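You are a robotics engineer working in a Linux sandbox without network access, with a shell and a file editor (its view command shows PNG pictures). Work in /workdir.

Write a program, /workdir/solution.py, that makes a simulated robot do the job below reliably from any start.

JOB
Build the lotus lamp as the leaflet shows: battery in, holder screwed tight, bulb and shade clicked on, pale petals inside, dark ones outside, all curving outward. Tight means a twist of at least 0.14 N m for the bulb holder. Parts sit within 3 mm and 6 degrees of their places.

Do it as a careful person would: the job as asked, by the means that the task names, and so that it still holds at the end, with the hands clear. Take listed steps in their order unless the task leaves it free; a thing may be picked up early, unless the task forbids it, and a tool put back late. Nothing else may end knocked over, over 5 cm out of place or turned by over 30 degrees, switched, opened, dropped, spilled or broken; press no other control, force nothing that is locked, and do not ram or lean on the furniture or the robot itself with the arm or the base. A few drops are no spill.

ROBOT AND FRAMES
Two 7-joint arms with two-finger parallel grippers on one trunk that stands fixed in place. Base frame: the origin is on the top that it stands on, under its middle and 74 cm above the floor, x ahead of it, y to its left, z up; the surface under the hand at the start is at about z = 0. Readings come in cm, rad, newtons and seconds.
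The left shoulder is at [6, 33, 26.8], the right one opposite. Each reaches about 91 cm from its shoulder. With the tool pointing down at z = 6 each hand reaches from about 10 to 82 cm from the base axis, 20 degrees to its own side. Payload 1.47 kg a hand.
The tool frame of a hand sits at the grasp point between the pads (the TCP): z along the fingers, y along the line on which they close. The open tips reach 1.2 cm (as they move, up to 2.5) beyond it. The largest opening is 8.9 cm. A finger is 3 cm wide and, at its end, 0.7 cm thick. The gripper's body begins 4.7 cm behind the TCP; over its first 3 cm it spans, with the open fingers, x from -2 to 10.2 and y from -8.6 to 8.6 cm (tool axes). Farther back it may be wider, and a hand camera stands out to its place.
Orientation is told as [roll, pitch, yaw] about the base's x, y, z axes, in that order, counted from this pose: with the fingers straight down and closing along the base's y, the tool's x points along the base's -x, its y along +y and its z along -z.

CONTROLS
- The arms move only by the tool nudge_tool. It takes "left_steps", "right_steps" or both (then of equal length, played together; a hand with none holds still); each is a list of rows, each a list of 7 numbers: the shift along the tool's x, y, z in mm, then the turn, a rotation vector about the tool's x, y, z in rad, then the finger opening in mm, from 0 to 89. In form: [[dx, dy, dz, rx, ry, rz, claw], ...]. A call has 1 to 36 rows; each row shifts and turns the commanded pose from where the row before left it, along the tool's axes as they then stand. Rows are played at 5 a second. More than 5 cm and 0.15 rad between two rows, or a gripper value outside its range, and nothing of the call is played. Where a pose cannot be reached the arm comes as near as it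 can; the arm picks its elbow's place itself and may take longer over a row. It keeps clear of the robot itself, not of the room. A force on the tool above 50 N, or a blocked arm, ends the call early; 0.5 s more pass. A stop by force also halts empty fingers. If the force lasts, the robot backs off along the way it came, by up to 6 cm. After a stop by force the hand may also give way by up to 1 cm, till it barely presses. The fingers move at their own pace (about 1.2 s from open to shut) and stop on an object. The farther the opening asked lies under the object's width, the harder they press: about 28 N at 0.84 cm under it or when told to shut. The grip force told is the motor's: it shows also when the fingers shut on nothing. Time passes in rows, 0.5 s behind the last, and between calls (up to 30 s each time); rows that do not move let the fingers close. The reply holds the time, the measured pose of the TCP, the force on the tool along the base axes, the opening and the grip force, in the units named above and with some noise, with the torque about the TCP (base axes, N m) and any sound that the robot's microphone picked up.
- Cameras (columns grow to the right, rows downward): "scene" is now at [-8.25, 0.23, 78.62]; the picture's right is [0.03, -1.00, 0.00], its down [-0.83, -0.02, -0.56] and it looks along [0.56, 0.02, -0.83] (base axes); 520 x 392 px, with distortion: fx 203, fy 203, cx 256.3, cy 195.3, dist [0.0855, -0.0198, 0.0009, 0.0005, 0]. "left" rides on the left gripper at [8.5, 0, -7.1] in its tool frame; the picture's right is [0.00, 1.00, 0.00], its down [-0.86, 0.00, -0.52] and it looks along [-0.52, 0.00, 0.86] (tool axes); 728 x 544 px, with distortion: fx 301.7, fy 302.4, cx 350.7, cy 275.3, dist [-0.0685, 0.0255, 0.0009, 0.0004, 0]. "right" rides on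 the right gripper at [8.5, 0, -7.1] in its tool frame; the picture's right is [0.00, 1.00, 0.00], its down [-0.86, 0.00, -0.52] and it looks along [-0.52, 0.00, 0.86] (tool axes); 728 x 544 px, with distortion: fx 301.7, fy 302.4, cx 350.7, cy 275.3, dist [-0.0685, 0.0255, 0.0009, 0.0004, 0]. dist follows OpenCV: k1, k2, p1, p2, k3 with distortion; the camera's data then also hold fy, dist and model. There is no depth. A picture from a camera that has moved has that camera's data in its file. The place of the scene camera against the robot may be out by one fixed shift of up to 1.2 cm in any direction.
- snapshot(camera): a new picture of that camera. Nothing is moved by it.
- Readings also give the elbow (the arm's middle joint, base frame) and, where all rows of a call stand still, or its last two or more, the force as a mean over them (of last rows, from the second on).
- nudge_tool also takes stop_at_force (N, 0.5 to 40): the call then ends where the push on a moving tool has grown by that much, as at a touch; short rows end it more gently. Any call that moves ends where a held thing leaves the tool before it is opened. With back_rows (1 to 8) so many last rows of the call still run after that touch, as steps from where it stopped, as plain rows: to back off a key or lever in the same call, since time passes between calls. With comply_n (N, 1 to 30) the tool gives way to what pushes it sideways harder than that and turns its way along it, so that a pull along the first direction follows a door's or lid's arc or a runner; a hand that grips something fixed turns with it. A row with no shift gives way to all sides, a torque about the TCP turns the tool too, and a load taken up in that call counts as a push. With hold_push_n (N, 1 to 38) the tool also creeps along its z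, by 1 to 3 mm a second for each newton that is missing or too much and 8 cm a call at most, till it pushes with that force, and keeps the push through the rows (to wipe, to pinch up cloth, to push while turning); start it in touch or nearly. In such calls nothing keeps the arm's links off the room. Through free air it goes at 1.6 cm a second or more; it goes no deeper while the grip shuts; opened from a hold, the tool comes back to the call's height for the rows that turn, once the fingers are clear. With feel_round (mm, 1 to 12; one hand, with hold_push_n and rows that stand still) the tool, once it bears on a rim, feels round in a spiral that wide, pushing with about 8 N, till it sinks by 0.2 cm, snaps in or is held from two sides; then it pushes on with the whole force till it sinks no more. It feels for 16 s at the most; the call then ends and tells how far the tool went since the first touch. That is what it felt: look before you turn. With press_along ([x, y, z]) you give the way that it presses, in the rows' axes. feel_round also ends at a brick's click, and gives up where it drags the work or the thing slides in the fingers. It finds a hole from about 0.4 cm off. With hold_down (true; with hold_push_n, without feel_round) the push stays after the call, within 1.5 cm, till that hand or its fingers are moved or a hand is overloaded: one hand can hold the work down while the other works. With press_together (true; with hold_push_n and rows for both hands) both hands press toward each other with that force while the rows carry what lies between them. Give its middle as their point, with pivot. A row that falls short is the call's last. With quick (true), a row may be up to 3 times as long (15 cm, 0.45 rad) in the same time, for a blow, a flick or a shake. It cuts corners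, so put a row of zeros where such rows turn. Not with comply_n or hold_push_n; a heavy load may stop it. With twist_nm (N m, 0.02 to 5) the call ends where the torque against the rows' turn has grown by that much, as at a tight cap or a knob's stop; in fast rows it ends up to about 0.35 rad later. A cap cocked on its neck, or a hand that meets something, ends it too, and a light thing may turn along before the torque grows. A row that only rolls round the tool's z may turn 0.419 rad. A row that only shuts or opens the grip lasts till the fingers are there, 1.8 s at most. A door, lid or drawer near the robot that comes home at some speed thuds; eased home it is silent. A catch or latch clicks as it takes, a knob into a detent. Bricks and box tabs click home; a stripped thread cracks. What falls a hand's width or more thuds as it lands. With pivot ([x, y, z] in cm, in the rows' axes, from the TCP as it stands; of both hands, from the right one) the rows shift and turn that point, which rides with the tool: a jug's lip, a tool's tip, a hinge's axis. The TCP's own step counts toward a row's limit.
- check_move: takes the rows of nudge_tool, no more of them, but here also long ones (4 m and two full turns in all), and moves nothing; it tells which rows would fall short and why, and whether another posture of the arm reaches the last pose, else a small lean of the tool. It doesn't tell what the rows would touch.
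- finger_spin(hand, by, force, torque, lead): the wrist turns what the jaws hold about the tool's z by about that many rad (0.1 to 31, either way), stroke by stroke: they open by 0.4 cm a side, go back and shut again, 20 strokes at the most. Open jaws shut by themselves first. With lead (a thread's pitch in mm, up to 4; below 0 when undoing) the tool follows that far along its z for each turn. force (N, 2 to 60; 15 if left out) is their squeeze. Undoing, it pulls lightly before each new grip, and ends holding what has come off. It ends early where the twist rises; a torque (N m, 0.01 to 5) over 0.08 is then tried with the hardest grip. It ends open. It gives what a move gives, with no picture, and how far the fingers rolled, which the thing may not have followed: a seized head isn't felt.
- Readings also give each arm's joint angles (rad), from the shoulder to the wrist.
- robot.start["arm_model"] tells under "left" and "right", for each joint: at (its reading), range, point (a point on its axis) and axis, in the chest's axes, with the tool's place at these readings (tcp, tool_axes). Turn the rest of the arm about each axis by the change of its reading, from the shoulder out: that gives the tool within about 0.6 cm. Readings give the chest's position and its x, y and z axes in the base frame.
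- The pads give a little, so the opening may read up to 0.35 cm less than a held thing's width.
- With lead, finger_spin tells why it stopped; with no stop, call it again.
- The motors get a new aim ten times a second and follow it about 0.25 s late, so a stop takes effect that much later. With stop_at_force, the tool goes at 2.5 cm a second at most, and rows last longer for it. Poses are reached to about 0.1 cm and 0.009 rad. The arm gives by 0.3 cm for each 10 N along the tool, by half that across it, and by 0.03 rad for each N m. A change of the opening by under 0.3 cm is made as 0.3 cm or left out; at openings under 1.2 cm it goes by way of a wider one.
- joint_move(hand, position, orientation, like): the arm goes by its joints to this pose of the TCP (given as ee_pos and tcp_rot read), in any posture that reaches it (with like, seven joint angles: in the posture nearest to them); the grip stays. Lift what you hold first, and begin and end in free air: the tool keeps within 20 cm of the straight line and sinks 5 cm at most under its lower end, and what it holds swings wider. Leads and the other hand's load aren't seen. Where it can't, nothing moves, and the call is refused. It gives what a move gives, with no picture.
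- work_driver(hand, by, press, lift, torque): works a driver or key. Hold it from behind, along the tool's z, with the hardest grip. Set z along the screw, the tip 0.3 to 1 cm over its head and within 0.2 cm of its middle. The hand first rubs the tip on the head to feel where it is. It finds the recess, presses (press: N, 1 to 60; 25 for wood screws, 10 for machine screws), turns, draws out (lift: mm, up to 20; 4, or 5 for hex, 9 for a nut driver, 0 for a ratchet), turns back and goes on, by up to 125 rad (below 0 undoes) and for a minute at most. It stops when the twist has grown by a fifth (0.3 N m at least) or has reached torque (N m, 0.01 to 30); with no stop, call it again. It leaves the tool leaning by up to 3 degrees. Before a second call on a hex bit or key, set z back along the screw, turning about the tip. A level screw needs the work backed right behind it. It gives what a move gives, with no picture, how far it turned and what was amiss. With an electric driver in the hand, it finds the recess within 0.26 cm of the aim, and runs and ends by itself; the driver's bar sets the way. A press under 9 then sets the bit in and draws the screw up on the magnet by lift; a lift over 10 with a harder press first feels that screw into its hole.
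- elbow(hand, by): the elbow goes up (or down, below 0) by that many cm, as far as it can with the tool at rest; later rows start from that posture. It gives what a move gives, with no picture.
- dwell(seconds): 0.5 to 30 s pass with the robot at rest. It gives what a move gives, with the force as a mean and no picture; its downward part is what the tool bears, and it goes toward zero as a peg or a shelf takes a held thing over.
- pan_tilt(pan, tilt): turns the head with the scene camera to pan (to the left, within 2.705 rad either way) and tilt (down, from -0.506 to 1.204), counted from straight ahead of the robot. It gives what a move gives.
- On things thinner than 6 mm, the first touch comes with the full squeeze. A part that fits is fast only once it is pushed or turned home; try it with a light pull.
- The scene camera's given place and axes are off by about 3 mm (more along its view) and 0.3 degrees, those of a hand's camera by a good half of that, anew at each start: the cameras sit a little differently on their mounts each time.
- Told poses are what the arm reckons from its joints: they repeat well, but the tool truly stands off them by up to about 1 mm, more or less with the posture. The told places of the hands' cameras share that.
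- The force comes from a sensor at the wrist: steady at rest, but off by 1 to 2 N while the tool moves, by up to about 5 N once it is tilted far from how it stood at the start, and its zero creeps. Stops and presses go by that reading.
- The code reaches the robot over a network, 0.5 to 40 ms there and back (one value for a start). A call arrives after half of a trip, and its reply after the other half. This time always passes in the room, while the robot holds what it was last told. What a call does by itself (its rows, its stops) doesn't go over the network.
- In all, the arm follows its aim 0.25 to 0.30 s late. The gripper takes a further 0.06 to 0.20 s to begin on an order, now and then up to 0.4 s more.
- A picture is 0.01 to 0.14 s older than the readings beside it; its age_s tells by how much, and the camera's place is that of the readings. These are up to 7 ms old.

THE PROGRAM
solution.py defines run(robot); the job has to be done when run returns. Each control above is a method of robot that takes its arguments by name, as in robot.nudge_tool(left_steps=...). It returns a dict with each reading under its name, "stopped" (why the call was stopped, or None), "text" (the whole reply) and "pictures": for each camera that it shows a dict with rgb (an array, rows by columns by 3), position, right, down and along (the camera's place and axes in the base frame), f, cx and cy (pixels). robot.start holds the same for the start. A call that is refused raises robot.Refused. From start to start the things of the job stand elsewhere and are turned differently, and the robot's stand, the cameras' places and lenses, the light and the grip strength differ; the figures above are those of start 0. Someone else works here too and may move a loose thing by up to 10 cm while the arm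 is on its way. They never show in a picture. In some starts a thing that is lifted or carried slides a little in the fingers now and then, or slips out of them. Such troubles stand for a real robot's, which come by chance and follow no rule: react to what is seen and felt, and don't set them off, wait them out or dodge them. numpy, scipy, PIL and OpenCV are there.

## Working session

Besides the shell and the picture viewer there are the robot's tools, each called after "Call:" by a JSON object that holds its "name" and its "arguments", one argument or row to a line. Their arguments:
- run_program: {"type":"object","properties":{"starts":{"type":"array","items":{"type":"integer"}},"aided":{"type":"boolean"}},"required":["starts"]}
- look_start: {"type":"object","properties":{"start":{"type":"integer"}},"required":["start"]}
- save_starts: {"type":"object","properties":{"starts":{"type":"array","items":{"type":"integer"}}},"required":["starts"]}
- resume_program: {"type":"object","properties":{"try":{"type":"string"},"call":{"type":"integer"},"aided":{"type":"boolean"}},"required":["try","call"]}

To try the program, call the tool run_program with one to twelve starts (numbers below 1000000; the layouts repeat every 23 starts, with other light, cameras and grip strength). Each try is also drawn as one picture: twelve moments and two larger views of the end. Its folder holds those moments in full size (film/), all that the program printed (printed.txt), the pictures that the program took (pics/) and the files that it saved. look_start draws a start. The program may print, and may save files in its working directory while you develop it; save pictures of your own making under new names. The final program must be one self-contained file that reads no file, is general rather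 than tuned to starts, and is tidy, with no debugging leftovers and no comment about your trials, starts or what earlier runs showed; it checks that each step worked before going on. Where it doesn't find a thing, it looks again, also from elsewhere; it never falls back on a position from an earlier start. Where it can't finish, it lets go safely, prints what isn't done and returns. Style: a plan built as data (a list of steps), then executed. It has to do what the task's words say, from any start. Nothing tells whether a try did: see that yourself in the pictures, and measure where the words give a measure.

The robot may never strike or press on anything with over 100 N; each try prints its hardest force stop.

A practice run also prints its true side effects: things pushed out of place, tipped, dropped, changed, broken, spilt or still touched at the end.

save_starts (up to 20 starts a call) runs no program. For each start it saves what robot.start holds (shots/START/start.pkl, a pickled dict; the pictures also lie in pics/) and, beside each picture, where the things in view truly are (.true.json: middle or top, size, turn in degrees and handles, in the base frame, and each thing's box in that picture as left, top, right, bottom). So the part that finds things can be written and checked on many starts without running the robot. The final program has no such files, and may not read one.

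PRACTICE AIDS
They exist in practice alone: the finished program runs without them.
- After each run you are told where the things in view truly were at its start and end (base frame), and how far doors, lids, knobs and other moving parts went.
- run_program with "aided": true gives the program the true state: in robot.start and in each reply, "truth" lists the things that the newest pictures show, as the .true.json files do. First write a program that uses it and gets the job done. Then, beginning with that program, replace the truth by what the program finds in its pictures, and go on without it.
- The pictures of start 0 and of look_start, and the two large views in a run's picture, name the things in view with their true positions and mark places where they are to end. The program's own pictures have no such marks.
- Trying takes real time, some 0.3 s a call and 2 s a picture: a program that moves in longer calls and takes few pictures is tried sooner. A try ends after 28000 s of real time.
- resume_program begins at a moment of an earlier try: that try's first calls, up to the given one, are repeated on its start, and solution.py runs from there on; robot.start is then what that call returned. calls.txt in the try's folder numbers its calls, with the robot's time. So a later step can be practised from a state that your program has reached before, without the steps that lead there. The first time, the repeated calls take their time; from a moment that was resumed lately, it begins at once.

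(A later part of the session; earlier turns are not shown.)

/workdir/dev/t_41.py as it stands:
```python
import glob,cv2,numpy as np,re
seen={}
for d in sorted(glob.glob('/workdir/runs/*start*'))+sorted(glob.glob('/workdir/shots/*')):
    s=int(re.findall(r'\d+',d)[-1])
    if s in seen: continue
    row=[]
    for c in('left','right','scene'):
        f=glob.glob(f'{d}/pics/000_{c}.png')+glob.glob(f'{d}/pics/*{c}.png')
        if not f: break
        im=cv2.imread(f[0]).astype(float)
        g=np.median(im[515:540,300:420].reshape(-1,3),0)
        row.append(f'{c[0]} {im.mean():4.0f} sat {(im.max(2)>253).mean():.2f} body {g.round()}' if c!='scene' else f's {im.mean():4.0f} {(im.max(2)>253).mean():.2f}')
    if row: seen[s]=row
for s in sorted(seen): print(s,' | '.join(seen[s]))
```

Call:
{"name": "save_starts", "arguments": {
  "starts": [1020,1021,1022,1023,1024,1025,1026,1027,1028,1029,1030,1031,1032,1033,1034,1035,1036,1037,1038,1039]
}}

```text
shots/1020: start.pkl, pics/000_scene.true.json, pics/000_right.true.json, pics/000_left.true.json
shots/1021: start.pkl, pics/000_scene.true.json, pics/000_right.true.json, pics/000_left.true.json
shots/1022: start.pkl, pics/000_scene.true.json, pics/000_right.true.json, pics/000_left.true.json
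shots/1023: start.pkl, pics/000_scene.true.json, pics/000_right.true.json, pics/000_left.true.json
shots/1024: start.pkl, pics/000_scene.true.json, pics/000_right.true.json, pics/000_left.true.json
shots/1025: start.pkl, pics/000_scene.true.json, pics/000_right.true.json, pics/000_left.true.json
shots/1026: start.pkl, pics/000_scene.true.json, pics/000_right.true.json, pics/000_left.true.json
shots/1027: start.pkl, pics/000_scene.true.json, pics/000_right.true.json, pics/000_left.true.json
shots/1028: start.pkl, pics/000_scene.true.json, pics/000_right.true.json, pics/000_left.true.json
shots/1029: start.pkl, pics/000_scene.true.json, pics/000_right.true.json, pics/000_left.true.json
shots/1030: start.pkl, pics/000_scene.true.json, pics/000_right.true.json, pics/000_left.true.json
shots/1031: start.pkl, pics/000_scene.true.json, pics/000_right.true.json, pics/000_left.true.json
shots/1032: start.pkl, pics/000_scene.true.json, pics/000_right.true.json, pics/000_left.true.json
shots/1033: start.pkl, pics/000_scene.true.json, pics/000_right.true.json, pics/000_left.true.json
shots/1034: start.pkl, pics/000_scene.true.json, pics/000_right.true.json, pics/000_left.true.json
shots/1035: start.pkl, pics/000_scene.true.json, pics/000_right.true.json, pics/000_left.true.json
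shots/1036: start.pkl, pics/000_scene.true.json, pics/000_right.true.json, pics/000_left.true.json
shots/1037: start.pkl, pics/000_scene.true.json, pics/000_right.true.json, pics/000_left.true.json
shots/1038: start.pkl, pics/000_scene.true.json, pics/000_right.true.json, pics/000_left.true.json
shots/1039: start.pkl, pics/000_scene.true.json, pics/000_right.true.json, pics/000_left.true.json
```

Call:
{"name": "save_starts", "arguments": {
  "starts": [1040,1041,1042,1043,1044,1045,1046,1047,1048,1049,1050,1051,1052,1053,1054,1055,1056,1057,1058,1059]
}}

```text
shots/1040: start.pkl, pics/000_scene.true.json, pics/000_right.true.json, pics/000_left.true.json
shots/1041: start.pkl, pics/000_scene.true.json, pics/000_right.true.json, pics/000_left.true.json
shots/1042: start.pkl, pics/000_scene.true.json, pics/000_right.true.json, pics/000_left.true.json
shots/1043: start.pkl, pics/000_scene.true.json, pics/000_right.true.json, pics/000_left.true.json
shots/1044: start.pkl, pics/000_scene.true.json, pics/000_right.true.json, pics/000_left.true.json
shots/1045: start.pkl, pics/000_scene.true.json, pics/000_right.true.json, pics/000_left.true.json
shots/1046: start.pkl, pics/000_scene.true.json, pics/000_right.true.json, pics/000_left.true.json
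shots/1047: start.pkl, pics/000_scene.true.json, pics/000_right.true.json, pics/000_left.true.json
shots/1048: start.pkl, pics/000_scene.true.json, pics/000_right.true.json, pics/000_left.true.json
shots/1049: start.pkl, pics/000_scene.true.json, pics/000_right.true.json, pics/000_left.true.json
shots/1050: start.pkl, pics/000_scene.true.json, pics/000_right.true.json, pics/000_left.true.json
shots/1051: start.pkl, pics/000_scene.true.json, pics/000_right.true.json, pics/000_left.true.json
shots/1052: start.pkl, pics/000_scene.true.json, pics/000_right.true.json, pics/000_left.true.json
shots/1053: start.pkl, pics/000_scene.true.json, pics/000_right.true.json, pics/000_left.true.json
shots/1054: start.pkl, pics/000_scene.true.json, pics/000_right.true.json, pics/000_left.true.json
shots/1055: start.pkl, pics/000_scene.true.json, pics/000_right.true.json, pics/000_left.true.json
shots/1056: start.pkl, pics/000_scene.true.json, pics/000_right.true.json, pics/000_left.true.json
shots/1057: start.pkl, pics/000_scene.true.json, pics/000_right.true.json, pics/000_left.true.json
shots/1058: start.pkl, pics/000_scene.true.json, pics/000_right.true.json, pics/000_left.true.json
shots/1059: start.pkl, pics/000_scene.true.json, pics/000_right.true.json, pics/000_left.true.json
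```

```bash
cd /workdir/dev; python3 t_41.py 2>/dev/null | awk '$1>=1000'
```

```text
1000 l  122 sat 0.00 body [133. 144. 151.] | r  114 sat 0.00 body [114. 131. 139.] | s  143 0.01
1001 l  116 sat 0.00 body [131. 144. 147.] | r  113 sat 0.00 body [103. 114. 123.] | s  140 0.03
1002 l  130 sat 0.00 body [139. 152. 160.] | r  185 sat 0.33 body [181. 204. 220.] | s  141 0.00
1003 l  104 sat 0.00 body [113. 125. 138.] | r  118 sat 0.00 body [116. 133. 142.] | s  155 0.02
1004 l  135 sat 0.00 body [142. 160. 168.] | r  142 sat 0.01 body [128. 146. 157.] | s  138 0.01
1005 l  124 sat 0.00 body [137. 148. 152.] | r  132 sat 0.00 body [127. 143. 152.] | s  131 0.00
1006 l  115 sat 0.00 body [119. 135. 145.] | r  136 sat 0.00 body [131. 142. 147.] | s  143 0.01
1007 l  151 sat 0.01 body [163. 183. 189.] | r  136 sat 0.00 body [134. 151. 163.] | s  143 0.02
1008 l  115 sat 0.00 body [126. 137. 146.] | r  132 sat 0.00 body [134. 140. 148.] | s  137 0.00
1009 l  132 sat 0.00 body [132. 147. 157.] | r  127 sat 0.00 body [116. 130. 135.] | s  128 0.00
1010 l  147 sat 0.02 body [155. 171. 179.] | r  122 sat 0.00 body [110. 123. 134.] | s  142 0.01
1011 l  141 sat 0.00 body [149. 166. 173.] | r  148 sat 0.03 body [133. 151. 162.] | s  145 0.01
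1012 l  130 sat 0.00 body [137. 151. 158.] | r  131 sat 0.00 body [113. 132. 146.] | s  155 0.05
1013 l  134 sat 0.00 body [145. 158. 168.] | r  135 sat 0.00 body [129. 146. 152.] | s  147 0.02
1014 l  125 sat 0.00 body [123. 139. 152.] | r  132 sat 0.00 body [124. 143. 151.] | s  142 0.01
1015 l  134 sat 0.00 body [136. 152. 163.] | r  129 sat 0.00 body [120. 138. 148.] | s  150 0.02
1016 l  136 sat 0.00 body [144. 161. 170.] | r  129 sat 0.00 body [125. 144. 153.] | s  134 0.01
1017 l  130 sat 0.00 body [139. 153. 159.] | r  131 sat 0.00 body [122. 134. 135.] | s  139 0.01
1018 l  123 sat 0.00 body [124. 145. 164.] | r  120 sat 0.00 body [110. 128. 140.] | s  127 0.00
1019 l  115 sat 0.00 body [115. 132. 142.] | r  133 sat 0.00 body [116. 135. 144.] | s  142 0.00
1020 l  104 sat 0.00 body [105. 121. 128.] | r  126 sat 0.00 body [111. 130. 146.] | s  141 0.01
1021 l  106 sat 0.00 body [ 98. 120. 141.] | r  116 sat 0.00 body [103. 120. 138.] | s  132 0.00
1022 l  154 sat 0.04 body [163. 187. 196.] | r  112 sat 0.00 body [100. 114. 122.] | s  130 0.00
1023 l  142 sat 0.00 body [148. 161. 167.] | r  134 sat 0.00 body [127. 144. 156.] | s  151 0.03
1024 l  136 sat 0.00 body [141. 159. 168.] | r  137 sat 0.01 body [120. 141. 155.] | s  140 0.01
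1025 l  114 sat 0.00 body [117. 130. 137.] | r  113 sat 0.00 body [104. 123. 145.] | s  142 0.01
1026 l  138 sat 0.00 body [142. 164. 184.] | r  131 sat 0.00 body [123. 141. 149.] | s  144 0.01
1027 l  122 sat 0.00 body [126. 141. 148.] | r  126 sat 0.00 body [121. 135. 138.] | s  150 0.02
1028 l  121 sat 0.00 body [125. 141. 153.] | r  127 sat 0.00 body [123. 139. 151.] | s  138 0.00
1029 l  141 sat 0.00 body [145. 160. 170.] | r  129 sat 0.00 body [114. 135. 157.] | s  123 0.00
1030 l  135 sat 0.00 body [142. 157. 167.] | r  123 sat 0.00 body [120. 140. 149.] | s  149 0.02
1031 l  132 sat 0.00 body [144. 157. 164.] | r  126 sat 0.00 body [120. 134. 139.] | s  131 0.00
1032 l  123 sat 0.00 body [125. 138. 149.] | r  129 sat 0.00 body [132. 146. 149.] | s  148 0.02
1033 l  124 sat 0.00 body [128. 145. 163.] | r  122 sat 0.00 body [116. 132. 142.] | s  147 0.02
1034 l  118 sat 0.00 body [113. 127. 135.] | r  123 sat 0.00 body [111. 129. 140.] | s  139 0.00
1035 l  106 sat 0.00 body [107. 123. 131.] | r  109 sat 0.00 body [109. 124. 129.] | s  154 0.03
1036 l  134 sat 0.00 body [149. 161. 161.] | r  120 sat 0.00 body [105. 123. 131.] | s  138 0.00
1037 l  127 sat 0.00 body [143. 162. 166.] | r  121 sat 0.00 body [115. 129. 137.] | s  143 0.00
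1038 l  126 sat 0.00 body [129. 144. 155.] | r  116 sat 0.00 body [107. 123. 130.] | s  142 0.02
1039 l  114 sat 0.00 body [120. 133. 141.] | r  129 sat 0.00 body [121. 138. 159.] | s  137 0.00
1040 l  140 sat 0.00 body [132. 155. 171.] | r  132 sat 0.00 body [134. 150. 162.] | s  132 0.00
1041 l  127 sat 0.00 body [123. 139. 150.] | r  113 sat 0.00 body [101. 115. 127.] | s  136 0.00
1042 l  136 sat 0.00 body [143. 153. 160.] | r  134 sat 0.00 body [131. 141. 148.] | s  134 0.00
1043 l  128 sat 0.00 body [135. 155. 166.] | r  119 sat 0.00 body [114. 128. 130.] | s  147 0.02
1044 l  124 sat 0.00 body [133. 148. 156.] | r  116 sat 0.00 body [120. 134. 142.] | s  136 0.00
1045 l  131 sat 0.00 body [138. 157. 165.] | r  107 sat 0.00 body [106. 120. 127.] | s  136 0.02
1046 l  135 sat 0.00 body [150. 165. 170.] | r  123 sat 0.00 body [131. 143. 144.] | s  138 0.01
1047 l  128 sat 0.00 body [139. 154. 159.] | r  124 sat 0.00 body [117. 132. 144.] | s  144 0.03
1048 l  123 sat 0.00 body [129. 146. 155.] | r  130 sat 0.00 body [128. 147. 157.] | s  140 0.00
1049 l  132 sat 0.00 body [141. 155. 165.] | r   98 sat 0.00 body [ 96. 109. 115.] | s  145 0.02
1050 l  134 sat 0.00 body [134. 152. 161.] | r  107 sat 0.00 body [107. 120. 130.] | s  127 0.00
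1051 l  156 sat 0.05 body [168. 186. 197.] | r  170 sat 0.18 body [157. 180. 195.] | s  155 0.03
1052 l  139 sat 0.00 body [136. 155. 167.] | r  133 sat 0.01 body [144. 164. 178.] | s  145 0.02
1053 l  126 sat 0.00 body [131. 143. 148.] | r  109 sat 0.00 body [109. 122. 129.] | s  152 0.03
1054 l  135 sat 0.01 body [149. 167. 180.] | r  133 sat 0.00 body [143. 157. 162.] | s  138 0.00
1055 l   92 sat 0.00 body [ 96. 109. 119.] | r  117 sat 0.00 body [109. 126. 138.] | s  145 0.03
1056 l  125 sat 0.00 body [128. 146. 163.] | r  119 sat 0.00 body [111. 125. 134.] | s  141 0.03
1057 l  140 sat 0.00 body [146. 159. 165.] | r  109 sat 0.00 body [100. 116. 127.] | s  154 0.03
1058 l  118 sat 0.00 body [131. 140. 141.] | r  142 sat 0.03 body [135. 157. 173.] | s  158 0.06
1059 l  109 sat 0.00 body [102. 117. 126.] | r  138 sat 0.00 body [132. 151. 161.] | s  157 0.03
```

```bash
cd /workdir; grep -h -A1 "finger_spin" runs/040_start125/log.txt | cut -c1-600 | head -20; cat dev/log.py | head -80; cat dev/devlib.py | head -60
```

```text
# ---- logging of the program's own findings (development only)
import os
SPY = None
def terr(thing, pose=None):
    pose = np.eye(4) if pose is None else pose
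    T = pose @ thing.pose; mid = carry(T, thing.kind.shape.middle)
    c = [t for t in SPY.truth or [] if t['name'][:4] == thing.kind.name[:4]]
    if not c: return ''
    t = min(c, key=lambda t: np.linalg.norm(mid - t['centre']))
    return f'err{mid - t["centre"]} dtilt{np.degrees(np.arccos(np.clip(T[2,2],-1,1))) - t.get("tilt", 0):.0f}' + (f' dyaw{(np.degrees(np.arctan2(T[1,0],T[0,0])) - t["yaw"] + 180) % 360 - 180:.0f}' if thing.kind.is_petal else '')
def dump(tag, **k):
    with open('things.pk', 'ab') as f: pickle.dump(dict(k, tag=tag, n=SPY.n), f)
def wrap(cls, name, before=None, after=None):
    f = getattr(cls, name)
    def g(*a, **k):
        if before: before(*a, **k)
        r = f(*a, **k)
        if after: after(r, *a, **k)
        return r
    setattr(cls, name, g)
def rv(T): return np.degrees(unspin(T[:3, :3])).round(0)
def pack(t): return t and (t.kind.name, t.pose, t.support)
def _step(s, st):
    global BUILDER
    BUILDER = s
    print(f'RES ==== {st.title} t{s.body.reply["clock"]} n{SPY.n} cpu{time.process_time():.0f}')
    save_state()
def save_state():
    s = BUILDER; b = s.bench
    with open('states.pk', 'ab') as f: pickle.dump(dict(n=SPY.n, base=b.base, board=b.board, loose=[pack(t) for t in b.loose], done={k.title: pack(t) for k, t in s.done.items()}, fresh=b.fresh,
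        arms={a.name: (a.mount, a.offset, a.target, a.opening, pack(a.held), a.grasp and a.grasp.__dict__) for a in b.arms}), f)
wrap(Builder, 'carry_out', _step)
wrap(Builder, 'bring', lambda *a: (print(f'RES bring n{SPY.n}'), save_state()))
wrap(Builder, 'recover', lambda *a: save_state())
wrap(Builder, 'recover', lambda s, t, a: print(f'RES !!!! {type(t).__name__} {t}', '' if isinstance(t, Trouble) else 'RES EXC ' + ''.join(traceback.format_exception(t))))
wrap(Fetcher, 'pick', lambda s, arm, th, g, path: print(f'RES pick {arm.name} {th.kind.name} {th.middle} w{g.width:.1f}/{g.opening:.1f} at{inverse(g.hold)[:3,3]} tilt{np.arccos(-g.pose[2,2]):.2f} m{g.merit:.2f} end{g.by_end}'))
wrap(Fetcher, 'put_down', lambda s, arm, **k: print('RES put_down', k))
wrap(Fetcher, "push", lambda s, th: print(f'RES drag {th.kind.name} {th.middle} n{SPY.n}'), lambda r, s, th: print('RES dragged', r))
wrap(Fetcher, 'hand_over', lambda s, arm: print('RES hand_over'))
wrap(Fetcher, 'show', lambda s, arm, *a: print('RES show', a))
wrap(Builder, 'tighten', None, lambda r, s, arm: print('RES tighten', r))
wrap(Bench, 'look_for_base', lambda s: print('RES look_for_base'))
wrap(Arm, 'feel_round', lambda s: print('RES feel_round'))
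wrap(Builder, 'take_back', lambda s, *a: print('RES take_back', a[3:]))
wrap(Fetcher, 'upside_down', None, lambda r, *a: print('RES upside_down', r))
wrap(Arm, 'bear', None, lambda r, s, g, *a, **k: print(f'RES   bear {(s.pose - g)[:3, 3]} F{s.force}'))
def _stocked(r, s, views, centre, span, margin):
    print(f'RES stock {centre} {[sum(t.kind is k for t in s.loose) for k in KINDS]} cpu{time.process_time():.0f} mem{resource.getrusage(0).ru_maxrss//1024}')
    dump('stock', base=s.base, loose=[(t.kind.name, t.pose, t.support) for t in s.loose], views=[v.n for v in views if v], centre=centre, span=span)
    if not os.path.exists('found.pk'): pickle.dump((s.base, [(t.kind.name, t.pose, t.support) for t in s.loose]), open('found.pk', 'wb'))
wrap(Bench, 'take_stock', None, _stocked)
def _located(r, s):
    print('RES base', s.base[:3, 3], rv(s.base), [a.offset for a in s.arms])
    pickle.dump((s.base, {a.name: (a.mount, a.offset) for a in s.arms}), open('cal.pk', 'wb'))
wrap(Bench, 'locate', None, _located)
_fb = Bench.follow_base
def _follow(s, view):
    b = s.base; r = _fb(s, view); print('RES base moved', (s.base - b)[:3, 3], rv(inverse(b) @ s.base), 'same' * (b is s.base)); return r
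Bench.follow_base = _follow
_settle = settle
def settle(thing, views, *a, **k):
    r = _settle(thing, views, *a, **k)
    who = sys._getframe(1).f_code.co_name
    if who not in ('confirm', 'standing_petals', '<listcomp>', '<genexpr>'):
        print(f'RES   {who} s{r.support:.2f} fill{filled(r, views[-1:])[1]:.2f} d{r.middle - thing.middle} r{rv(inverse(thing.pose) @ r.pose)} {terr(r)}')
        dump(who, kind=thing.kind.name, before=thing.pose, after=r.pose, views=[v.n for v in views])
    return r
_fih = fit_in_hand
def fit_in_hand(thing, views, play):
    r = _fih(thing, views, play); fr = sys._getframe(1)
    while fr.f_code.co_name[0] == '<': fr = fr.f_back
    arm = fr.f_locals['self']
    print(f'RES   {fr.f_back.f_code.co_name}.{fr.f_code.co_name} {len(views)}v s{r.support:.2f} foot{(r.pose - thing.pose)[:3,3]} r{rv(r.pose @ inverse(thing.pose))} {terr(r, arm.pose)}')
    dump('hand', kind=thing.kind.name, before=thing.pose, after=r.pose, views=[v.n for v in views], tool=arm.pose, play=play, arm=arm.name)
    return r
wrap(Arm, 'feel', None, lambda r, s, *a, **k: print(f'RES   feel short{r:.2f} F{s.force}'))
wrap(Builder, 'touch', None, lambda r, s, *a, **k: print(f'RES   touch height{r:.2f} snaps{s.body.snaps}'))
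wrap(Builder, 'lower', None, lambda r, s, arm, st, seat: print(f'RES   lowered {(inverse(s.bench.base @ seat) @ arm.pose @ arm.held.pose)[:3,3]} F{arm.force} w{arm.width}'))
_sq = Fetcher.squeeze

# ======== development aids (not part of the final program)
import sys, time, pickle, warnings, traceback, resource
warnings.filterwarnings('ignore')
np.set_printoptions(precision=2, suppress=True, linewidth=170)
class Spy:
    """Logs every call to log.txt."""
    def __init__(s, robot):
        s.r = robot; s.start = robot.start; s.Refused = robot.Refused; s.n = 0; s.truth = None; s.last = robot.start
        s.out = sys.stdout; sys.stdout = open('log.txt', 'w', buffering=1)
    def __getattr__(s, name):
        f = getattr(s.r, name)
        def g(**k):
            s.n += 1
            try: r = f(**k)
            except s.Refused as e:
                print(f'#{s.n} {name} REFUSED {e}', {a: np.round(b, 3).tolist() if isinstance(b, list) else b for a, b in k.items()} if name == 'joint_move' else '', s.last[k['hand'] + '_joint angles'] if 'hand' in k else ''); s.n -= 1; raise
            s.truth = r.get('truth')
            if name == 'snapshot': print(f'#{s.n} snap {k["camera"]} cpu{time.process_time():.0f}'); return r
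            if 'clock' not in r: return r
            hs = [h for h in ('left', 'right') if h + '_steps' in k or k.get('hand') == h]
            opt = {a: b for a, b in k.items() if not a.endswith('_steps') and a not in ('hand', 'position', 'orientation', 'like')}
            extra = [l for l in r['text'].split('\n') if not l.startswith(('left_', 'right_', 'chest', 'head', 'clock', 'left joints', 'right joints', 'truth'))]
            print(f'#{s.n} t{r["clock"]} {name[:5]}', *[f'{h[0].upper()} {r[h+"_ee_pos"]} {r[h+"_tcp_rot"]} F{r[h+"_wrist_force"]} w{r[h+"_gripper_width"]} g{r[h+"_gripper_force"]}' + (f' q{np.round(r[h+"_joint angles"],1)}' if name=='joint_move' else f' T{r[h+"_wrist_torque"][2]}') for h in hs], opt or '', ' | '.join(extra)[:330])
            s.last = r
            return r
        return g
_look = Arm.look
def _saved_look(self):
    v = _look(self); r = self.body.robot
    meta = {k: x for k, x in v.__dict__.items() if k not in ('rgb', 'free', 'framed')}
    meta.update(n=r.n, cam=self.name, tool=self.pose, width=self.width, truth=r.truth, png=cv2.imencode('.png', v.free)[1])
    v.n = r.n
    with open('views.pk', 'ab') as f: pickle.dump(meta, f)
    return v
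Arm.look = _saved_look
```

```bash
cd /workdir; cat src/45_find.py
```

```text
# ---------------------------------------------------------------------------- finding parts

CHANNELS = NAMES + ['vein', 'bright']


class Volume:
    """For each small cell of a block of space, how much it looks like each material in the views."""

    CELL = 0.34

    def __init__(self, views, board, low, high):
        self.board = board
        self.low, self.size = np.r_[low, 0], np.r_[np.ceil(np.subtract(high, low) / self.CELL), 23].astype(int)
        total = np.zeros((*self.size, len(CHANNELS) + 1), np.float32)
        for view in views:
            maps = self.maps(view)
            first, last = (np.clip((view.place[:2] + span - low) / self.CELL, 0, self.size[:2]).astype(int)
                           for span in (-27, 27))
            if (last > first).all():
                cells = np.stack(np.mgrid[first[0]:last[0], first[1]:last[1], :1], -1)[:, :, 0] * self.CELL + self.low
                weight = np.float32(np.linalg.norm(cells - view.place, axis=-1, keepdims=True) / 30) ** -4
                for k in range(self.size[2]):
                    pixels = view.project(cells + k * self.CELL * EZ)
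                    values = np.concatenate([sample(part, pixels) for part in maps], -1)
                    total[first[0]:last[0], first[1]:last[1], k] += weight * values
        self.cells = np.zeros((*self.size, len(CHANNELS)), np.uint8)
        for k in range(self.size[2]):
            self.cells[:, :, k] = 255 * total[:, :, k, :-1] / np.maximum(total[:, :, k, -1:], 60)

    @staticmethod
    def maps(view):
        """The view's likeness to each channel, and where it is free, in stacks of at most four."""
        colours = view.colours()
        purple = cv2.GaussianBlur(colours[..., 0], (0, 0), 0.8)
        size = int(1.4 * view.lens[0, 0] / max(view.place[2], 12)) | 1
        filled = cv2.morphologyEx(purple, cv2.MORPH_CLOSE, cv2.getStructuringElement(cv2.MORPH_ELLIPSE, (size, size)))
        vein = np.clip(2.5 * (filled - purple) / np.maximum(filled, 0.3) - 0.15, 0, 1) * (filled > 0.35) * (purple > -0.05)
        light = cv2.GaussianBlur(colours[..., 2], (0, 0), 1.5)
        light -= cv2.morphologyEx(light, cv2.MORPH_OPEN, np.ones((4 * size + 1,) * 2))
        bright = likeness(colours, 'steel') * np.clip(6 * light - 0.3, 0, 1)
        layers = [likeness(colours, name) for name in NAMES] + [vein, bright, np.ones_like(vein)]
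        layers = [np.uint8(255 * layer * view.free) for layer in layers]
        return [np.dstack(layers[i:i + 4]) for i in range(0, len(layers), 4)]

    def score(self, pattern, axes, origins):
        """How well the pattern fits, for turns and places that broadcast against each other."""
        offsets = (axes @ pattern.points.T).swapaxes(-1, -2)
        index = np.float32((origins - self.low) / self.CELL + 0.5)[..., None, :] + np.float32(offsets / self.CELL)
        index = np.clip(index.astype(np.int32), 0, self.size - 1)
        return self.cells[index[..., 0], index[..., 1], index[..., 2], pattern.channels] @ pattern.weights / 255


class Pattern:
    """What a kind of part looks like in a volume when it rests in a certain way.

    Each group is a channel, a weight and points in the part's frame.
    """

    def __init__(self, kind, axes, centre, groups, tilts):
        self.kind, self.rest, self.tilts = kind, frame(axes) @ shift(*-centre), tilts
        self.points = carry(self.rest, np.concatenate([points for *_, points in groups]))
        self.channels = np.concatenate([[CHANNELS.index(name)] * len(points) for name, _, points in groups])
        self.weights = np.float32(np.concatenate([[weight / len(points)] * len(points) for _, weight, points in groups]))
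        self.height = -carry(self.rest, kind.shape.points)[:, 2].min()
        self.yaws = np.arange(0, 6.28, 0.175) if any(tilts) else np.zeros(1)

    def seeds(self, volume, count, heights):
        """The best distinct poses on a coarse grid, at these heights, or else on the board or the table."""
        key = ndimage.maximum_filter(volume.cells[..., self.channels[0]].max(2), 5 - 4 * self.kind.is_petal)
        spots = 2 * volume.CELL * np.argwhere(key[::2, ::2, None] > 90) + volume.low
        spots = spots[~in_leaflet(carry(inverse(volume.board), spots), 0.6)]
        if not len(spots):
            return []
        heights = heights or [floor_height(carry(inverse(volume.board), spots)).clip(0)[:, None]]
        origins = np.concatenate([spots + (self.height + z) * EZ for z in heights])
        turns = spin(self.yaws[:, None] * EZ)
        scores = np.array([volume.score(self, axes, origins) for axes in turns])
        poses = []
        while len(poses) < count and scores.max() > 0.3:
            i, j = np.unravel_index(scores.argmax(), scores.shape)
            poses.append(frame(turns[i], origins[j]))
            near = np.linalg.norm((origins - origins[j])[:, :2], axis=1) < 2.2
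            scores[np.ix_(np.cos(self.yaws - self.yaws[i]) > 0.8, near)] = 0
        return poses

    def climb(self, volume, pose, chance, rise):
        """Improves a seed by drawing poses about it and moving toward the best of them."""
        spread = np.array([0.35, 0.35, rise, *self.tilts, 0.09 * any(self.tilts)])
        mean, sigma = np.zeros(6), spread
        for _ in range(9):
            draws = mean + sigma * chance.standard_normal((160, 6))
            scores = volume.score(self, pose[:3, :3] @ spin(draws[:, 3:]), pose[:3, 3] + draws[:, :3])
            best = np.argsort(-scores)[:20]
            mean, sigma = draws[best].mean(0), 0.45 * sigma + 0.6 * draws[best].std(0)
        pose = frame(pose[:3, :3] @ spin(mean[3:]), pose[:3, 3] + mean[:3])
        return Thing(self.kind, pose @ self.rest, float(scores[best].mean()))


def petal_patterns(kind):
    shape = kind.shape

    def blade(shares, across, beyond=0.0):
        widths = shape.half_width * np.interp(shares, shape.STATIONS, shape.WIDTHS)
        return [shape.section(share)[:3, 3] + x * (width + beyond) * EX for share, width in zip(shares, widths) for x in across]

    sides = blade(np.linspace(0.06, 0.9, 11), (-0.8, 0.8)) + blade(np.linspace(0.15, 0.75, 5), (-0.5, 0.5))
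    groups = [(shape.material, 0.7, sides + blade([0.96], [0])),
              (shape.material, -0.45, blade(np.linspace(0.06, 1, 11), (-1, 1), 0.4) + blade([1.06], [0])),
              ('vein', 0.5, blade(np.linspace(0.4, 0.8, 9), [0])), ('vein', -0.3, sides[22:]),
              ('tab', 0.4, lattice((-0.5, 0.5, 2), (0, 0, 1), (0.3, 2.1, 4))),
              ('tab', -0.25, np.r_[lattice((-1.25, 1.25, 2), (0, 0, 1), (0.2, 1.8, 3)), [(0, 0, -0.5)]])]
    chord = shape.section(1)[:3, 3]
    return [Pattern(kind, spin(np.pi / 2 * EY) @ aim(chord, side * EY)[:3, :3].T, shape.section(0.45)[:3, 3], groups, (0.2, 0.1))
            for side in (-1, 1)]


def round_patterns(kind, key):
    """Patterns of a round part that lies, stands or stands on its head; key is its most telling material."""
    shape, patterns = kind.shape, []
    for tilt in (np.pi / 2,) if shape is BULB else (np.pi / 2, 0, np.pi):
        axes = spin(tilt * EY)
        up = shape.normals @ axes[2]
        rim = (np.abs(up) < 0.25) & (np.linalg.norm(shape.normals, axis=1) > 0.5)
        groups = []
        for name in [key] + [name for name in NAMES if name != key]:
            faces, weight = (shape.materials == NAMES.index(name)) & (up > -0.05), 0.8 if name == key else 0.4
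            if (up[faces] > 0.05).any() or name == key:
                channel = 'bright' if name == 'white' else name
                groups.append((channel, weight, shape.centres[faces] - 0.1 * shape.normals[faces]))
                groups.append((channel, -0.7 * weight, (shape.centres + 0.7 * shape.normals)[rim]))
        patterns.append(Pattern(kind, axes, shape.middle, groups, (0, 0.06 * np.sin(tilt).round())))
    return patterns


PATTERNS = (petal_patterns(PALE_KIND) + petal_patterns(DARK_KIND) + round_patterns(BATTERY_KIND, 'blue')
            + round_patterns(HOLDER_KIND, 'black') + round_patterns(BULB_KIND, 'flame') + round_patterns(SHADE_KIND, 'white'))


def best_views(views, thing, count=4):
    """The nearest views that show the thing."""
    points = thing.points[::5]
    shown = [np.mean(sample(view.free, view.project(points))) for view in views]
    order = np.argsort([np.linalg.norm(view.place - thing.middle) / (share + 1e-3) for view, share in zip(views, shown)])
    return [views[i] for i in order if shown[i] > 0.3][:count]


def filled(thing, views):
    """The share of the thing that the views show, and how much of that has its materials' colours."""
    fits, area = [np.zeros(5)], 1
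    for view in views:
        image = paint(view, thing.kind.shape, thing.pose)[0][::2, ::2]
        rows, columns = np.nonzero(image * view.free[::2, ::2])
        fits.append(likeness(view.colours(2.0 * np.c_[columns, rows]), image[rows, columns] - 1))
        area += np.count_nonzero(image)
    fits = np.concatenate(fits)
    return len(fits) / area, float(fits.mean())


def settle(thing, views, reaches=(7, 5, 3, 2, 2), play=(1.5, 0.4)):
    """The thing, moved onto its outline in the views."""
    place, tilt, roll = play[0], play[1], play[1]
    if not thing.kind.is_petal:
        tilt, roll = 0.02 if abs(thing.pose[2, 2]) > 0.98 else tilt, 0.01
    return Thing(thing.kind, *refine(thing.kind.shape, thing.pose, views, reaches, (place, place, place, tilt, tilt, roll)))


def fit_in_hand(thing, views, play):
    """The thing, moved onto its outline in views that are placed in the tool frame.

    Round parts stay midway between the pads, and all but the bulging bulb stay parallel to them.
    """
    shape, pose, (place, tilt) = thing.kind.shape, thing.pose, play
    play = (place, place, place, tilt, tilt, tilt)
    if not thing.kind.is_petal:
        rocks = shape is BULB
        along = pose[:3, 2] * (1, rocks, 1)
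        pose = aim(along, np.cross(EY, along), thing.middle * (1, 0, 1)) @ shift(*-shape.middle)
        play = (place, 0.02, place, tilt if rocks else 0.005, tilt, 0.005)
    fits = [Thing(thing.kind, *refine(shape, pose, views, (12, 8, 5, 3, 2, 2) if place > 0.2 else (4, 3, 2), play))]
    pads, across = shift(z=1.6), pose[:3, 0] * np.sign(pose[1, 0])
    if thing.kind.is_petal and 0.7 < across[1] < 0.99:
        squared = pads @ frame(spin(np.cross(across, EY))) @ inverse(pads) @ pose
        fits.append(Thing(thing.kind, *refine(shape, squared, views, (12, 8, 5, 3, 2, 2), play)))
    best = foremost(fits, 0.03)
    if best.support < 0.5 and place > 0.2:
        slips = [pads @ turn(EY, angle) @ inverse(pads) for angle in (-0.5, -0.3, -0.15, 0.15, 0.3, 0.5)]
        slips += [shift(x, 0, z) for x, z in ((0.9, 0), (-0.9, 0), (0, 0.9), (0, -0.9))]
        slid = [Thing(thing.kind, *refine(shape, slip @ pose, views, (14, 8, 5, 3, 2, 2), play)) for slip in slips]
        best = foremost([best] + slid, 0.1)
    return best


def overlap(a, b):
    """The share of a that lies under or over b, and by how much b is higher there."""
    ours, theirs = a.points, b.points
    gap, nearest = cKDTree(theirs[:, :2]).query(ours[:, :2], distance_upper_bound=0.4)
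    near = np.isfinite(gap)
    return near.mean(), np.mean(theirs[nearest[near], 2] - ours[near, 2]) if near.any() else 0.0


def covering(thing, others):
    """The things that lie on this one."""
    pairs = [(other, *overlap(thing, other)) for other in others
             if other is not thing and np.linalg.norm((other.middle - thing.middle)[:2]) < 13]
    return [other for other, share, rise in pairs if share > 0.02 and 0 < rise < 4]


def standing_petals(views, board):
    """The petals that stand in the stands."""
    found = []
    for stand, kind, angle in itertools.product(STANDS, (PALE_KIND, DARK_KIND), (0, np.pi)):
        thing = Thing(kind, board @ stand @ turn(EZ, angle) @ shift(z=-1.95))
        near = best_views(views, thing, 5)
        if len(near) > 1 and filled(thing, near)[1] > 0.62:
            fit = settle(thing, near, (5, 3, 2, 2), (0.2, 0.06))
            if fit.support > 0.42 and filled(fit, near)[1] > 0.7:
                found.append(fit)
    return found


def in_leaflet(points, margin):
    """Which of the points, in the board's frame, are behind the leaflet's face or within the margin before it."""
    x, y, z = points.T
    return (x + 15.2 + 0.577 * z < margin) & (np.abs(y) < 20 + margin)


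def plausible(thing, board):
    """Whether the thing rests above the table and the board, and before the leaflet."""
    points = carry(inverse(board), thing.points)
    floor = floor_height(points)
    sunk = (points[:, 2] < np.minimum(floor, 0) - 0.7).any() or np.mean(points[:, 2] < floor - 0.6) > 0.06
    return not sunk and not in_leaflet(points, -0.8).any()


def alike(a, b):
    """Whether two things are guesses at the same part."""
    parallel = not a.kind.is_petal or abs(a.pose[:3, 2] @ b.pose[:3, 2]) > 0.7
    return a.kind is b.kind and parallel and np.linalg.norm(a.middle - b.middle) < 2


def turned_over(thing):
    """The pose that the thing is easily mistaken for: a petal on its other face, a round part end for end."""
    shape = thing.kind.shape
    centre, axis = (shape.skin.mean(0), shape.section(1)[:3, 3] - 0.8 * EZ) if thing.kind.is_petal else (shape.middle, EX)
    return Thing(thing.kind, thing.pose @ shift(*centre) @ turn(unit(axis), np.pi) @ shift(*-centre), thing.support)


def print_upright(view, pose):
    """How clearly the "3.7 V" on a battery in this pose reads upright; below zero if it stands on its head."""
    angle, z = np.meshgrid(np.radians(np.arange(0, 480, 2)), np.linspace(2.5, 0.9, 30))
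    outward = np.stack([np.cos(angle), np.sin(angle), 0 * angle], -1)
    band = carry(pose, 1.52 * outward + z[..., None] * EZ)
    shown = np.sum(unit(view.place - band) * (outward @ pose[:3, :3].T), -1) > 0.3
    shown &= view.sees(band.reshape(-1, 3)).reshape(shown.shape)
    red = np.log(sample(view.rgb, view.project(band))[..., 0] + np.float32(15))
    ink = shown * np.clip(2 * (red - cv2.morphologyEx(red, cv2.MORPH_OPEN, np.ones((7, 7)))) - 0.2, 0, 1)
    ink = np.maximum(ink - np.median(ink, 0), 0)
    strokes = [[(2, 2), (6, 1), (10, 3), (9, 7), (5, 8), (10, 10), (10, 13), (6, 15), (2, 14)], [(15, 14), (15, 15)],
               [(20, 1), (30, 1), (24, 15)], [(36, 1), (42, 15), (48, 1)]]
    text = cv2.polylines(np.zeros((17, 51), np.float32), [np.int32(stroke) for stroke in strokes], False, 1, 2)
    up, down = (cv2.matchTemplate(ink, turned_text, cv2.TM_CCORR).max() for turned_text in (text, text[::-1, ::-1].copy()))
    return (up - down) / text.sum()


def strongest(things):
    return max(things, key=lambda thing: thing.support)


def foremost(fits, margin):
    """The first of the fits, unless another is better by the margin."""
    return strongest(fits) if strongest(fits).support > fits[0].support + margin else fits[0]


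def credit(thing, board):
    """How far a fit is to be believed; a round part most likely lies or stands level on the board or the table."""
    points = carry(inverse(board), thing.points)
    level = not 0.17 < abs(thing.pose[2, 2]) < 0.985 and abs((points[:, 2] - floor_height(points)).min()) < 0.35
    return thing.support + 0.07 * (level and not thing.kind.is_petal) if plausible(thing, board) else 0.0


def jog(fit, views, board):
    """The best fit of a round part that is found by laying this one every way, then by pushing and tilting it."""
    def best_of(poses):
        fits = [settle(Thing(fit.kind, pose), views, (12, 8, 5, 3, 2, 2)) for pose in poses]
        return max(fits, key=lambda thing: credit(thing, board))

    centre, ground = shift(*fit.kind.shape.middle), floor_height(carry(inverse(board), [fit.middle])).clip(0)[0]
    leans = [shift()] + [turn(heading(angle), 0.33) for angle in np.arange(4) * np.pi / 2]
    rests = [shift(*fit.middle[:2], ground + pattern.height) @ way @ pattern.rest for pattern in PATTERNS if pattern.kind is fit.kind
             for way in ([turn(EZ, yaw) for yaw in pattern.yaws[::4]] if any(pattern.tilts) else leans)]
    pushes = [shift(z=z) @ turn(EX, angle) for z in (-1.8, -0.9, 0, 0.9, 1.8) for angle in (0, np.pi)] + leans[1:]
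    fit = best_of([fit.pose] + rests)
    for _ in range(2):
        fit = best_of([fit.pose @ centre @ push @ inverse(centre) for push in pushes])
    return fit


def confirm(guesses, views, board):
    """The best fit from these guesses at one part; None if the views don't bear it out."""
    near, kind = best_views(views, guesses[0]), guesses[0].kind
    fits = [settle(guess, near) for guess in guesses if len(near) > 1 and np.all(np.greater(filled(guess, near), (0.25, 0.4)))]
    if not fits:
        return None
    if kind.is_petal:
        fits.append(settle(turned_over(strongest(fits)), near, (12, 8, 5, 3, 2, 2)))
    else:
        fits = [jog(fit, near, board) for fit in sorted(fits, key=lambda thing: -thing.support)[:2]]
    fit = settle(max(fits, key=lambda thing: credit(thing, board)), near, (5, 3, 2))
    good = credit(fit, board) > (0.42 if kind.is_petal else 0.3) and filled(fit, near)[1] > (0.58 if kind.is_petal else 0.5)
    return (turned_over(fit) if kind is BATTERY_KIND and fit.pose[2, 2] < -0.85 else fit) if good else None


def guess(kind, volume, least):
    """Poses in which the volume looks like a part of this kind, best first."""
    chance = np.random.default_rng(0)
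    searches = [(12, (0.2, 0.9, 1.7, 2.6))] if kind.is_petal else [(5, ()), (3, (1.7, 2.6, 3.5))]
    guesses = [pattern.climb(volume, seed, chance, 0.5 if heights else 0.03) for pattern in PATTERNS if pattern.kind is kind
               for count, heights in searches for seed in pattern.seeds(volume, count, heights)]
    return sorted((thing for thing in guesses if thing.support > least), key=lambda thing: -thing.support)


def detect(views, board, corners, lacking, fitted, known):
    """The loose parts that the views show between two corners; lacking tells which kinds are short, given those found.

    The known parts are tried as guesses too. Parts that others cover are found, or at least suspected, in a second round.
    """
    views = [view.behind([thing for thing in fitted if thing.kind.shape not in (BATTERY, HOLDER)]) for view in views]
    found = standing_petals(views, board)
    views = [view.behind(found) for view in views]
    for least in (0.9, 0.3):
        kinds = [kind for kind in KINDS[::-1] if kind in lacking(found) or kind.is_petal and least > 0.5]
        volume = kinds and Volume(views, board, *corners)
        for kind in kinds:
            guesses = guess(kind, volume, least if kind.is_petal else 0.3) + [thing for thing in known if thing.kind is kind]
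            guesses, fits = [thing for thing in guesses if plausible(thing, board)], []
            suspects = [thing for thing in guesses if least < 0.5 < thing.support and covering(thing, found)][:1]
            while guesses:
                rivals = [thing for thing in guesses if alike(thing, guesses[0])]
                guesses = [thing for thing in guesses if thing not in rivals]
                fit = confirm([thing for i, thing in enumerate(rivals) if i < (3 if kind.is_petal else 7) or thing in known], views, board)
                if fit and kind.is_petal:
                    views = [view.behind([fit]) for view in views]
                fits += [fit] if fit else []
            found += fits if kind.is_petal else sorted(fits, key=lambda thing: -credit(thing, board))[:1] or suspects
    return found
```

```bash
cd /workdir; grep -n "finge " runs/040_start125/log.txt | cut -c1-700 | head -5; sed -n 80,140p dev/log.py; grep -n -B12 "other way round" runs/040_start117/log.txt | cut -c1-220 | head -70
```

```text
865:#110 t224.0 finge R [44.05, 2.0, 8.17] [-0.002, -0.005, -2.444] F[0.2, -0.6, 0.2] w7.07 g0.0 T0.01 {'by': 15.5, 'force': 25, 'torque': 0.25, 'lead': np.float64(2.0)} fingers rolled: 15.499 | strokes: 6
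914:#143 t346.3 finge R [43.99, 1.96, 8.9] [-0.012, -0.003, 1.044] F[-0.2, -0.2, 0.1] w7.04 g0.1 T0.01 {'by': -30, 'force': 25, 'torque': 0.75, 'lead': np.float64(-2.0)} fingers rolled: -15.882 | strokes: 6
967:#173 t445.1 finge R [44.01, 2.02, 8.12] [0.012, 0.0, 3.051] F[-0.1, -0.3, -0.1] w7.0 g0.1 T-0.01 {'by': 15.5, 'force': 25, 'torque': 0.25, 'lead': np.float64(2.0)} fingers rolled: 15.499 | strokes: 6
1016:#206 t559.3 finge R [44.02, 1.95, 8.84] [-0.005, 0.003, 0.998] F[0.0, -0.3, -0.1] w7.07 g0.0 T0.01 {'by': -30, 'force': 25, 'torque': 0.75, 'lead': np.float64(-2.0)} fingers rolled: -15.882 | strokes: 6
1069:#235 t659.7 finge R [44.07, 2.01, 8.04] [0.004, 0.005, -3.058] F[0.0, -0.2, -0.5] w7.07 g0.2 T0.0 {'by': 15.5, 'force': 25, 'torque': 0.25, 'lead': np.float64(2.0)} fingers rolled: 15.499 | strokes: 6
_sq = Fetcher.squeeze
def _squeeze(arm, kind, width):
    r = _sq(arm, kind, width); print(f'RES   squeeze {r} w{arm.width}/{width:.2f} g{arm.grip_force}'); return r
Fetcher.squeeze = staticmethod(_squeeze)
_run = run
START = int(os.getcwd().split('start')[-1])
RESUME = None
def load_state(b, run, n):
    f = open(f'/workdir/runs/{run}/states.pk', 'rb')
    while True:
        s = pickle.load(f)
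        if s['n'] == n: break
    KD = {k.name: k for k in KINDS}; un = lambda t: t and Thing(KD[t[0]], t[1], t[2]); bench = b.bench
    bench.board = s.get('board', s['base'])
    bench.base, bench.loose, bench.fresh, bench.surveyed = s['base'], [un(t) for t in s['loose']], s['fresh'], True
    b.done = {st: un(s['done'][st.title]) for st in PLAN if st.title in s['done']}; bench.fitted = list(b.done.values())
    for a in bench.arms:
        a.mount, a.offset, a.target, a.opening, held, g = s['arms'][a.name]; a.held, a.grasp = un(held), g and Grasp(**g)
    bench.update(); SPY.n = n
    return b
def run(robot):
    global SPY, PLAN
    SPY = robot = Spy(robot)
    PLAN = subset(PLAN)
    if RESUME:
        init = Builder.__init__
        def loaded(s, r): init(s, r); load_state(s, *RESUME)
        Builder.__init__ = loaded; Bench.locate = lambda s: None
        survey = Bench.survey
        def skip(s): Bench.survey = survey
        Bench.survey = skip
    try: _run(robot)
    except Exception: print('RES EXC', traceback.format_exc())
    print(f'RES end cpu{time.process_time():.0f} mem{resource.getrusage(0).ru_maxrss//1024}')
    sys.stdout = robot.out
    L = open('log.txt').read().split('\n')
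    print(sum('====' in l for l in L), 'steps', sum('!!!!' in l for l in L), 'troubles', 'EXC' * any('RES EXC' in l for l in L), L[-3][:60], L[-2])
def subset(P): return P
896-RES   best_of s0.43 fill0.78 d[ 0. -0.  0.] r[19. -0. -0.] err[ 0.11 -0.09  0.06] dtilt2
897-RES   best_of s0.43 fill0.79 d[-0.   -0.    0.01] r[ 0. 18.  1.] err[ 0.11 -0.09  0.07] dtilt2
898-RES stock [43.07 -3.05] [1, 1, 1, 1, 8, 8] cpu50 mem243
899-RES ==== battery in t55.2 n52 cpu50
900-#53 t87.0 nudge L [39.86, 37.91, 28.09] [0.009, -0.002, -1.887] F[-0.2, -0.1, 0.1] w8.88 g0.1 T-0.01  
901-RES pick right battery [ 63.11 -26.28   2.65] w3.0/4.4 at[ 0.   -0.    4.37] tilt0.03 m2.12 endTrue
902-#54 t88.4 joint R [55.56, -44.09, 42.31] [-0.494, 0.592, 1.941] F[1.1, 0.1, 0.4] w8.88 g0.0 q[ 1.8 -0.4 -1.4  1.6  2.2 -1.1 -1.6]  
903-#55 t90.8 joint R [76.45, -43.56, 60.35] [-0.344, 1.333, 2.756] F[0.7, -0.7, 0.1] w8.88 g0.0 q[ 0.7  0.4 -1.1  1.4  1.2  0.4 -0.8]  
904-#56 t93.2 joint R [62.97, -26.5, 16.34] [0.012, 0.021, -2.093] F[-0.2, 0.1, 0.1] w8.88 g0.1 q[ 0.9  0.6 -1.   1.7  0.6  1.1 -1.3]  
905-#57 snap right cpu52
906-RES   pick s0.52 fill0.87 d[-0.01  0.01 -0.2 ] r[-0.  0.  0.] err[ 0.1  -0.07 -0.15] dtilt1
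907-RES   pick s0.62 fill0.88 d[-0.11 -0.12 -0.39] r[-0. -0.  0.] err[-0.01 -0.19 -0.54] dtilt179
908:battery in: the battery lies the other way round
909:RES !!!! Trouble the battery lies the other way round 
```

```bash
cd /workdir; grep -n -i -E "stopped|lean|blocked" runs/040_start130/log.txt | cut -c1-420 | head -20; tail -30 runs/040_start130/printed.txt | cut -c1-300; grep -l -i -E "leant|leans|blocked" runs/0{3,4}*/log.txt
```

```text
1840:#67 t109.8 nudge L [58.76, 12.55, 6.56] [0.003, 0.003, -2.215] F[0.3, -0.2, 0.6] w5.04 g7.5 T-0.02 {'stop_at_force': 3} stopped in row 3 (left hand): the force on the tool changed by as much as was asked; the commanded pose now lies on the row's line, as far along as the tool got
1845:#69 t113.1 joint L [56.81, 18.53, 19.41] [0.011, 0.01, -2.257] F[2.7, 7.0, 3.2] w4.68 g0.2 q[ 1.   0.3 -0.8  1.9  0.2  1.1  1. ]  stopped (left hand): the held thing left the tool; the commanded pose is now the measured one
1846:battery in: the left arm was stopped on its way: stopped (left hand): the held thing left the tool; the commanded pose is now the measured one
1847:RES !!!! Trouble the left arm was stopped on its way: stopped (left hand): the held thing left the tool; the commanded pose is now the measured one 
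5113:#270 t481.9 joint R [48.19, -24.34, 51.76] [-1.475, 0.426, 2.05] F[0.6, -0.6, -0.8] w8.88 g0.0 q[ 0.6 -0.8 -0.2  2.4  1.7 -0.1 -0.7]  the right forearm leant on something, up to 55 N | hardest press of base, trunk or arm so far: 53 N | stops so far: 1 | stopped (right hand): the arm was blocked (forearm on something outside); the commanded pose is now the measured one
5114:battery in: the right arm was stopped on its way: stopped (right hand): the arm was blocked (forearm on something outside); the commanded pose is now the measured one
5115:RES !!!! Trouble the right arm was stopped on its way: stopped (right hand): the arm was blocked (forearm on something outside); the commanded pose is now the measured one 
1 steps 11 troubles  Not done: battery in, holder screwed tight, bulb clicked on, RES end cpu312 mem274
runs/030_start0/log.txt
runs/040_start130/log.txt
```

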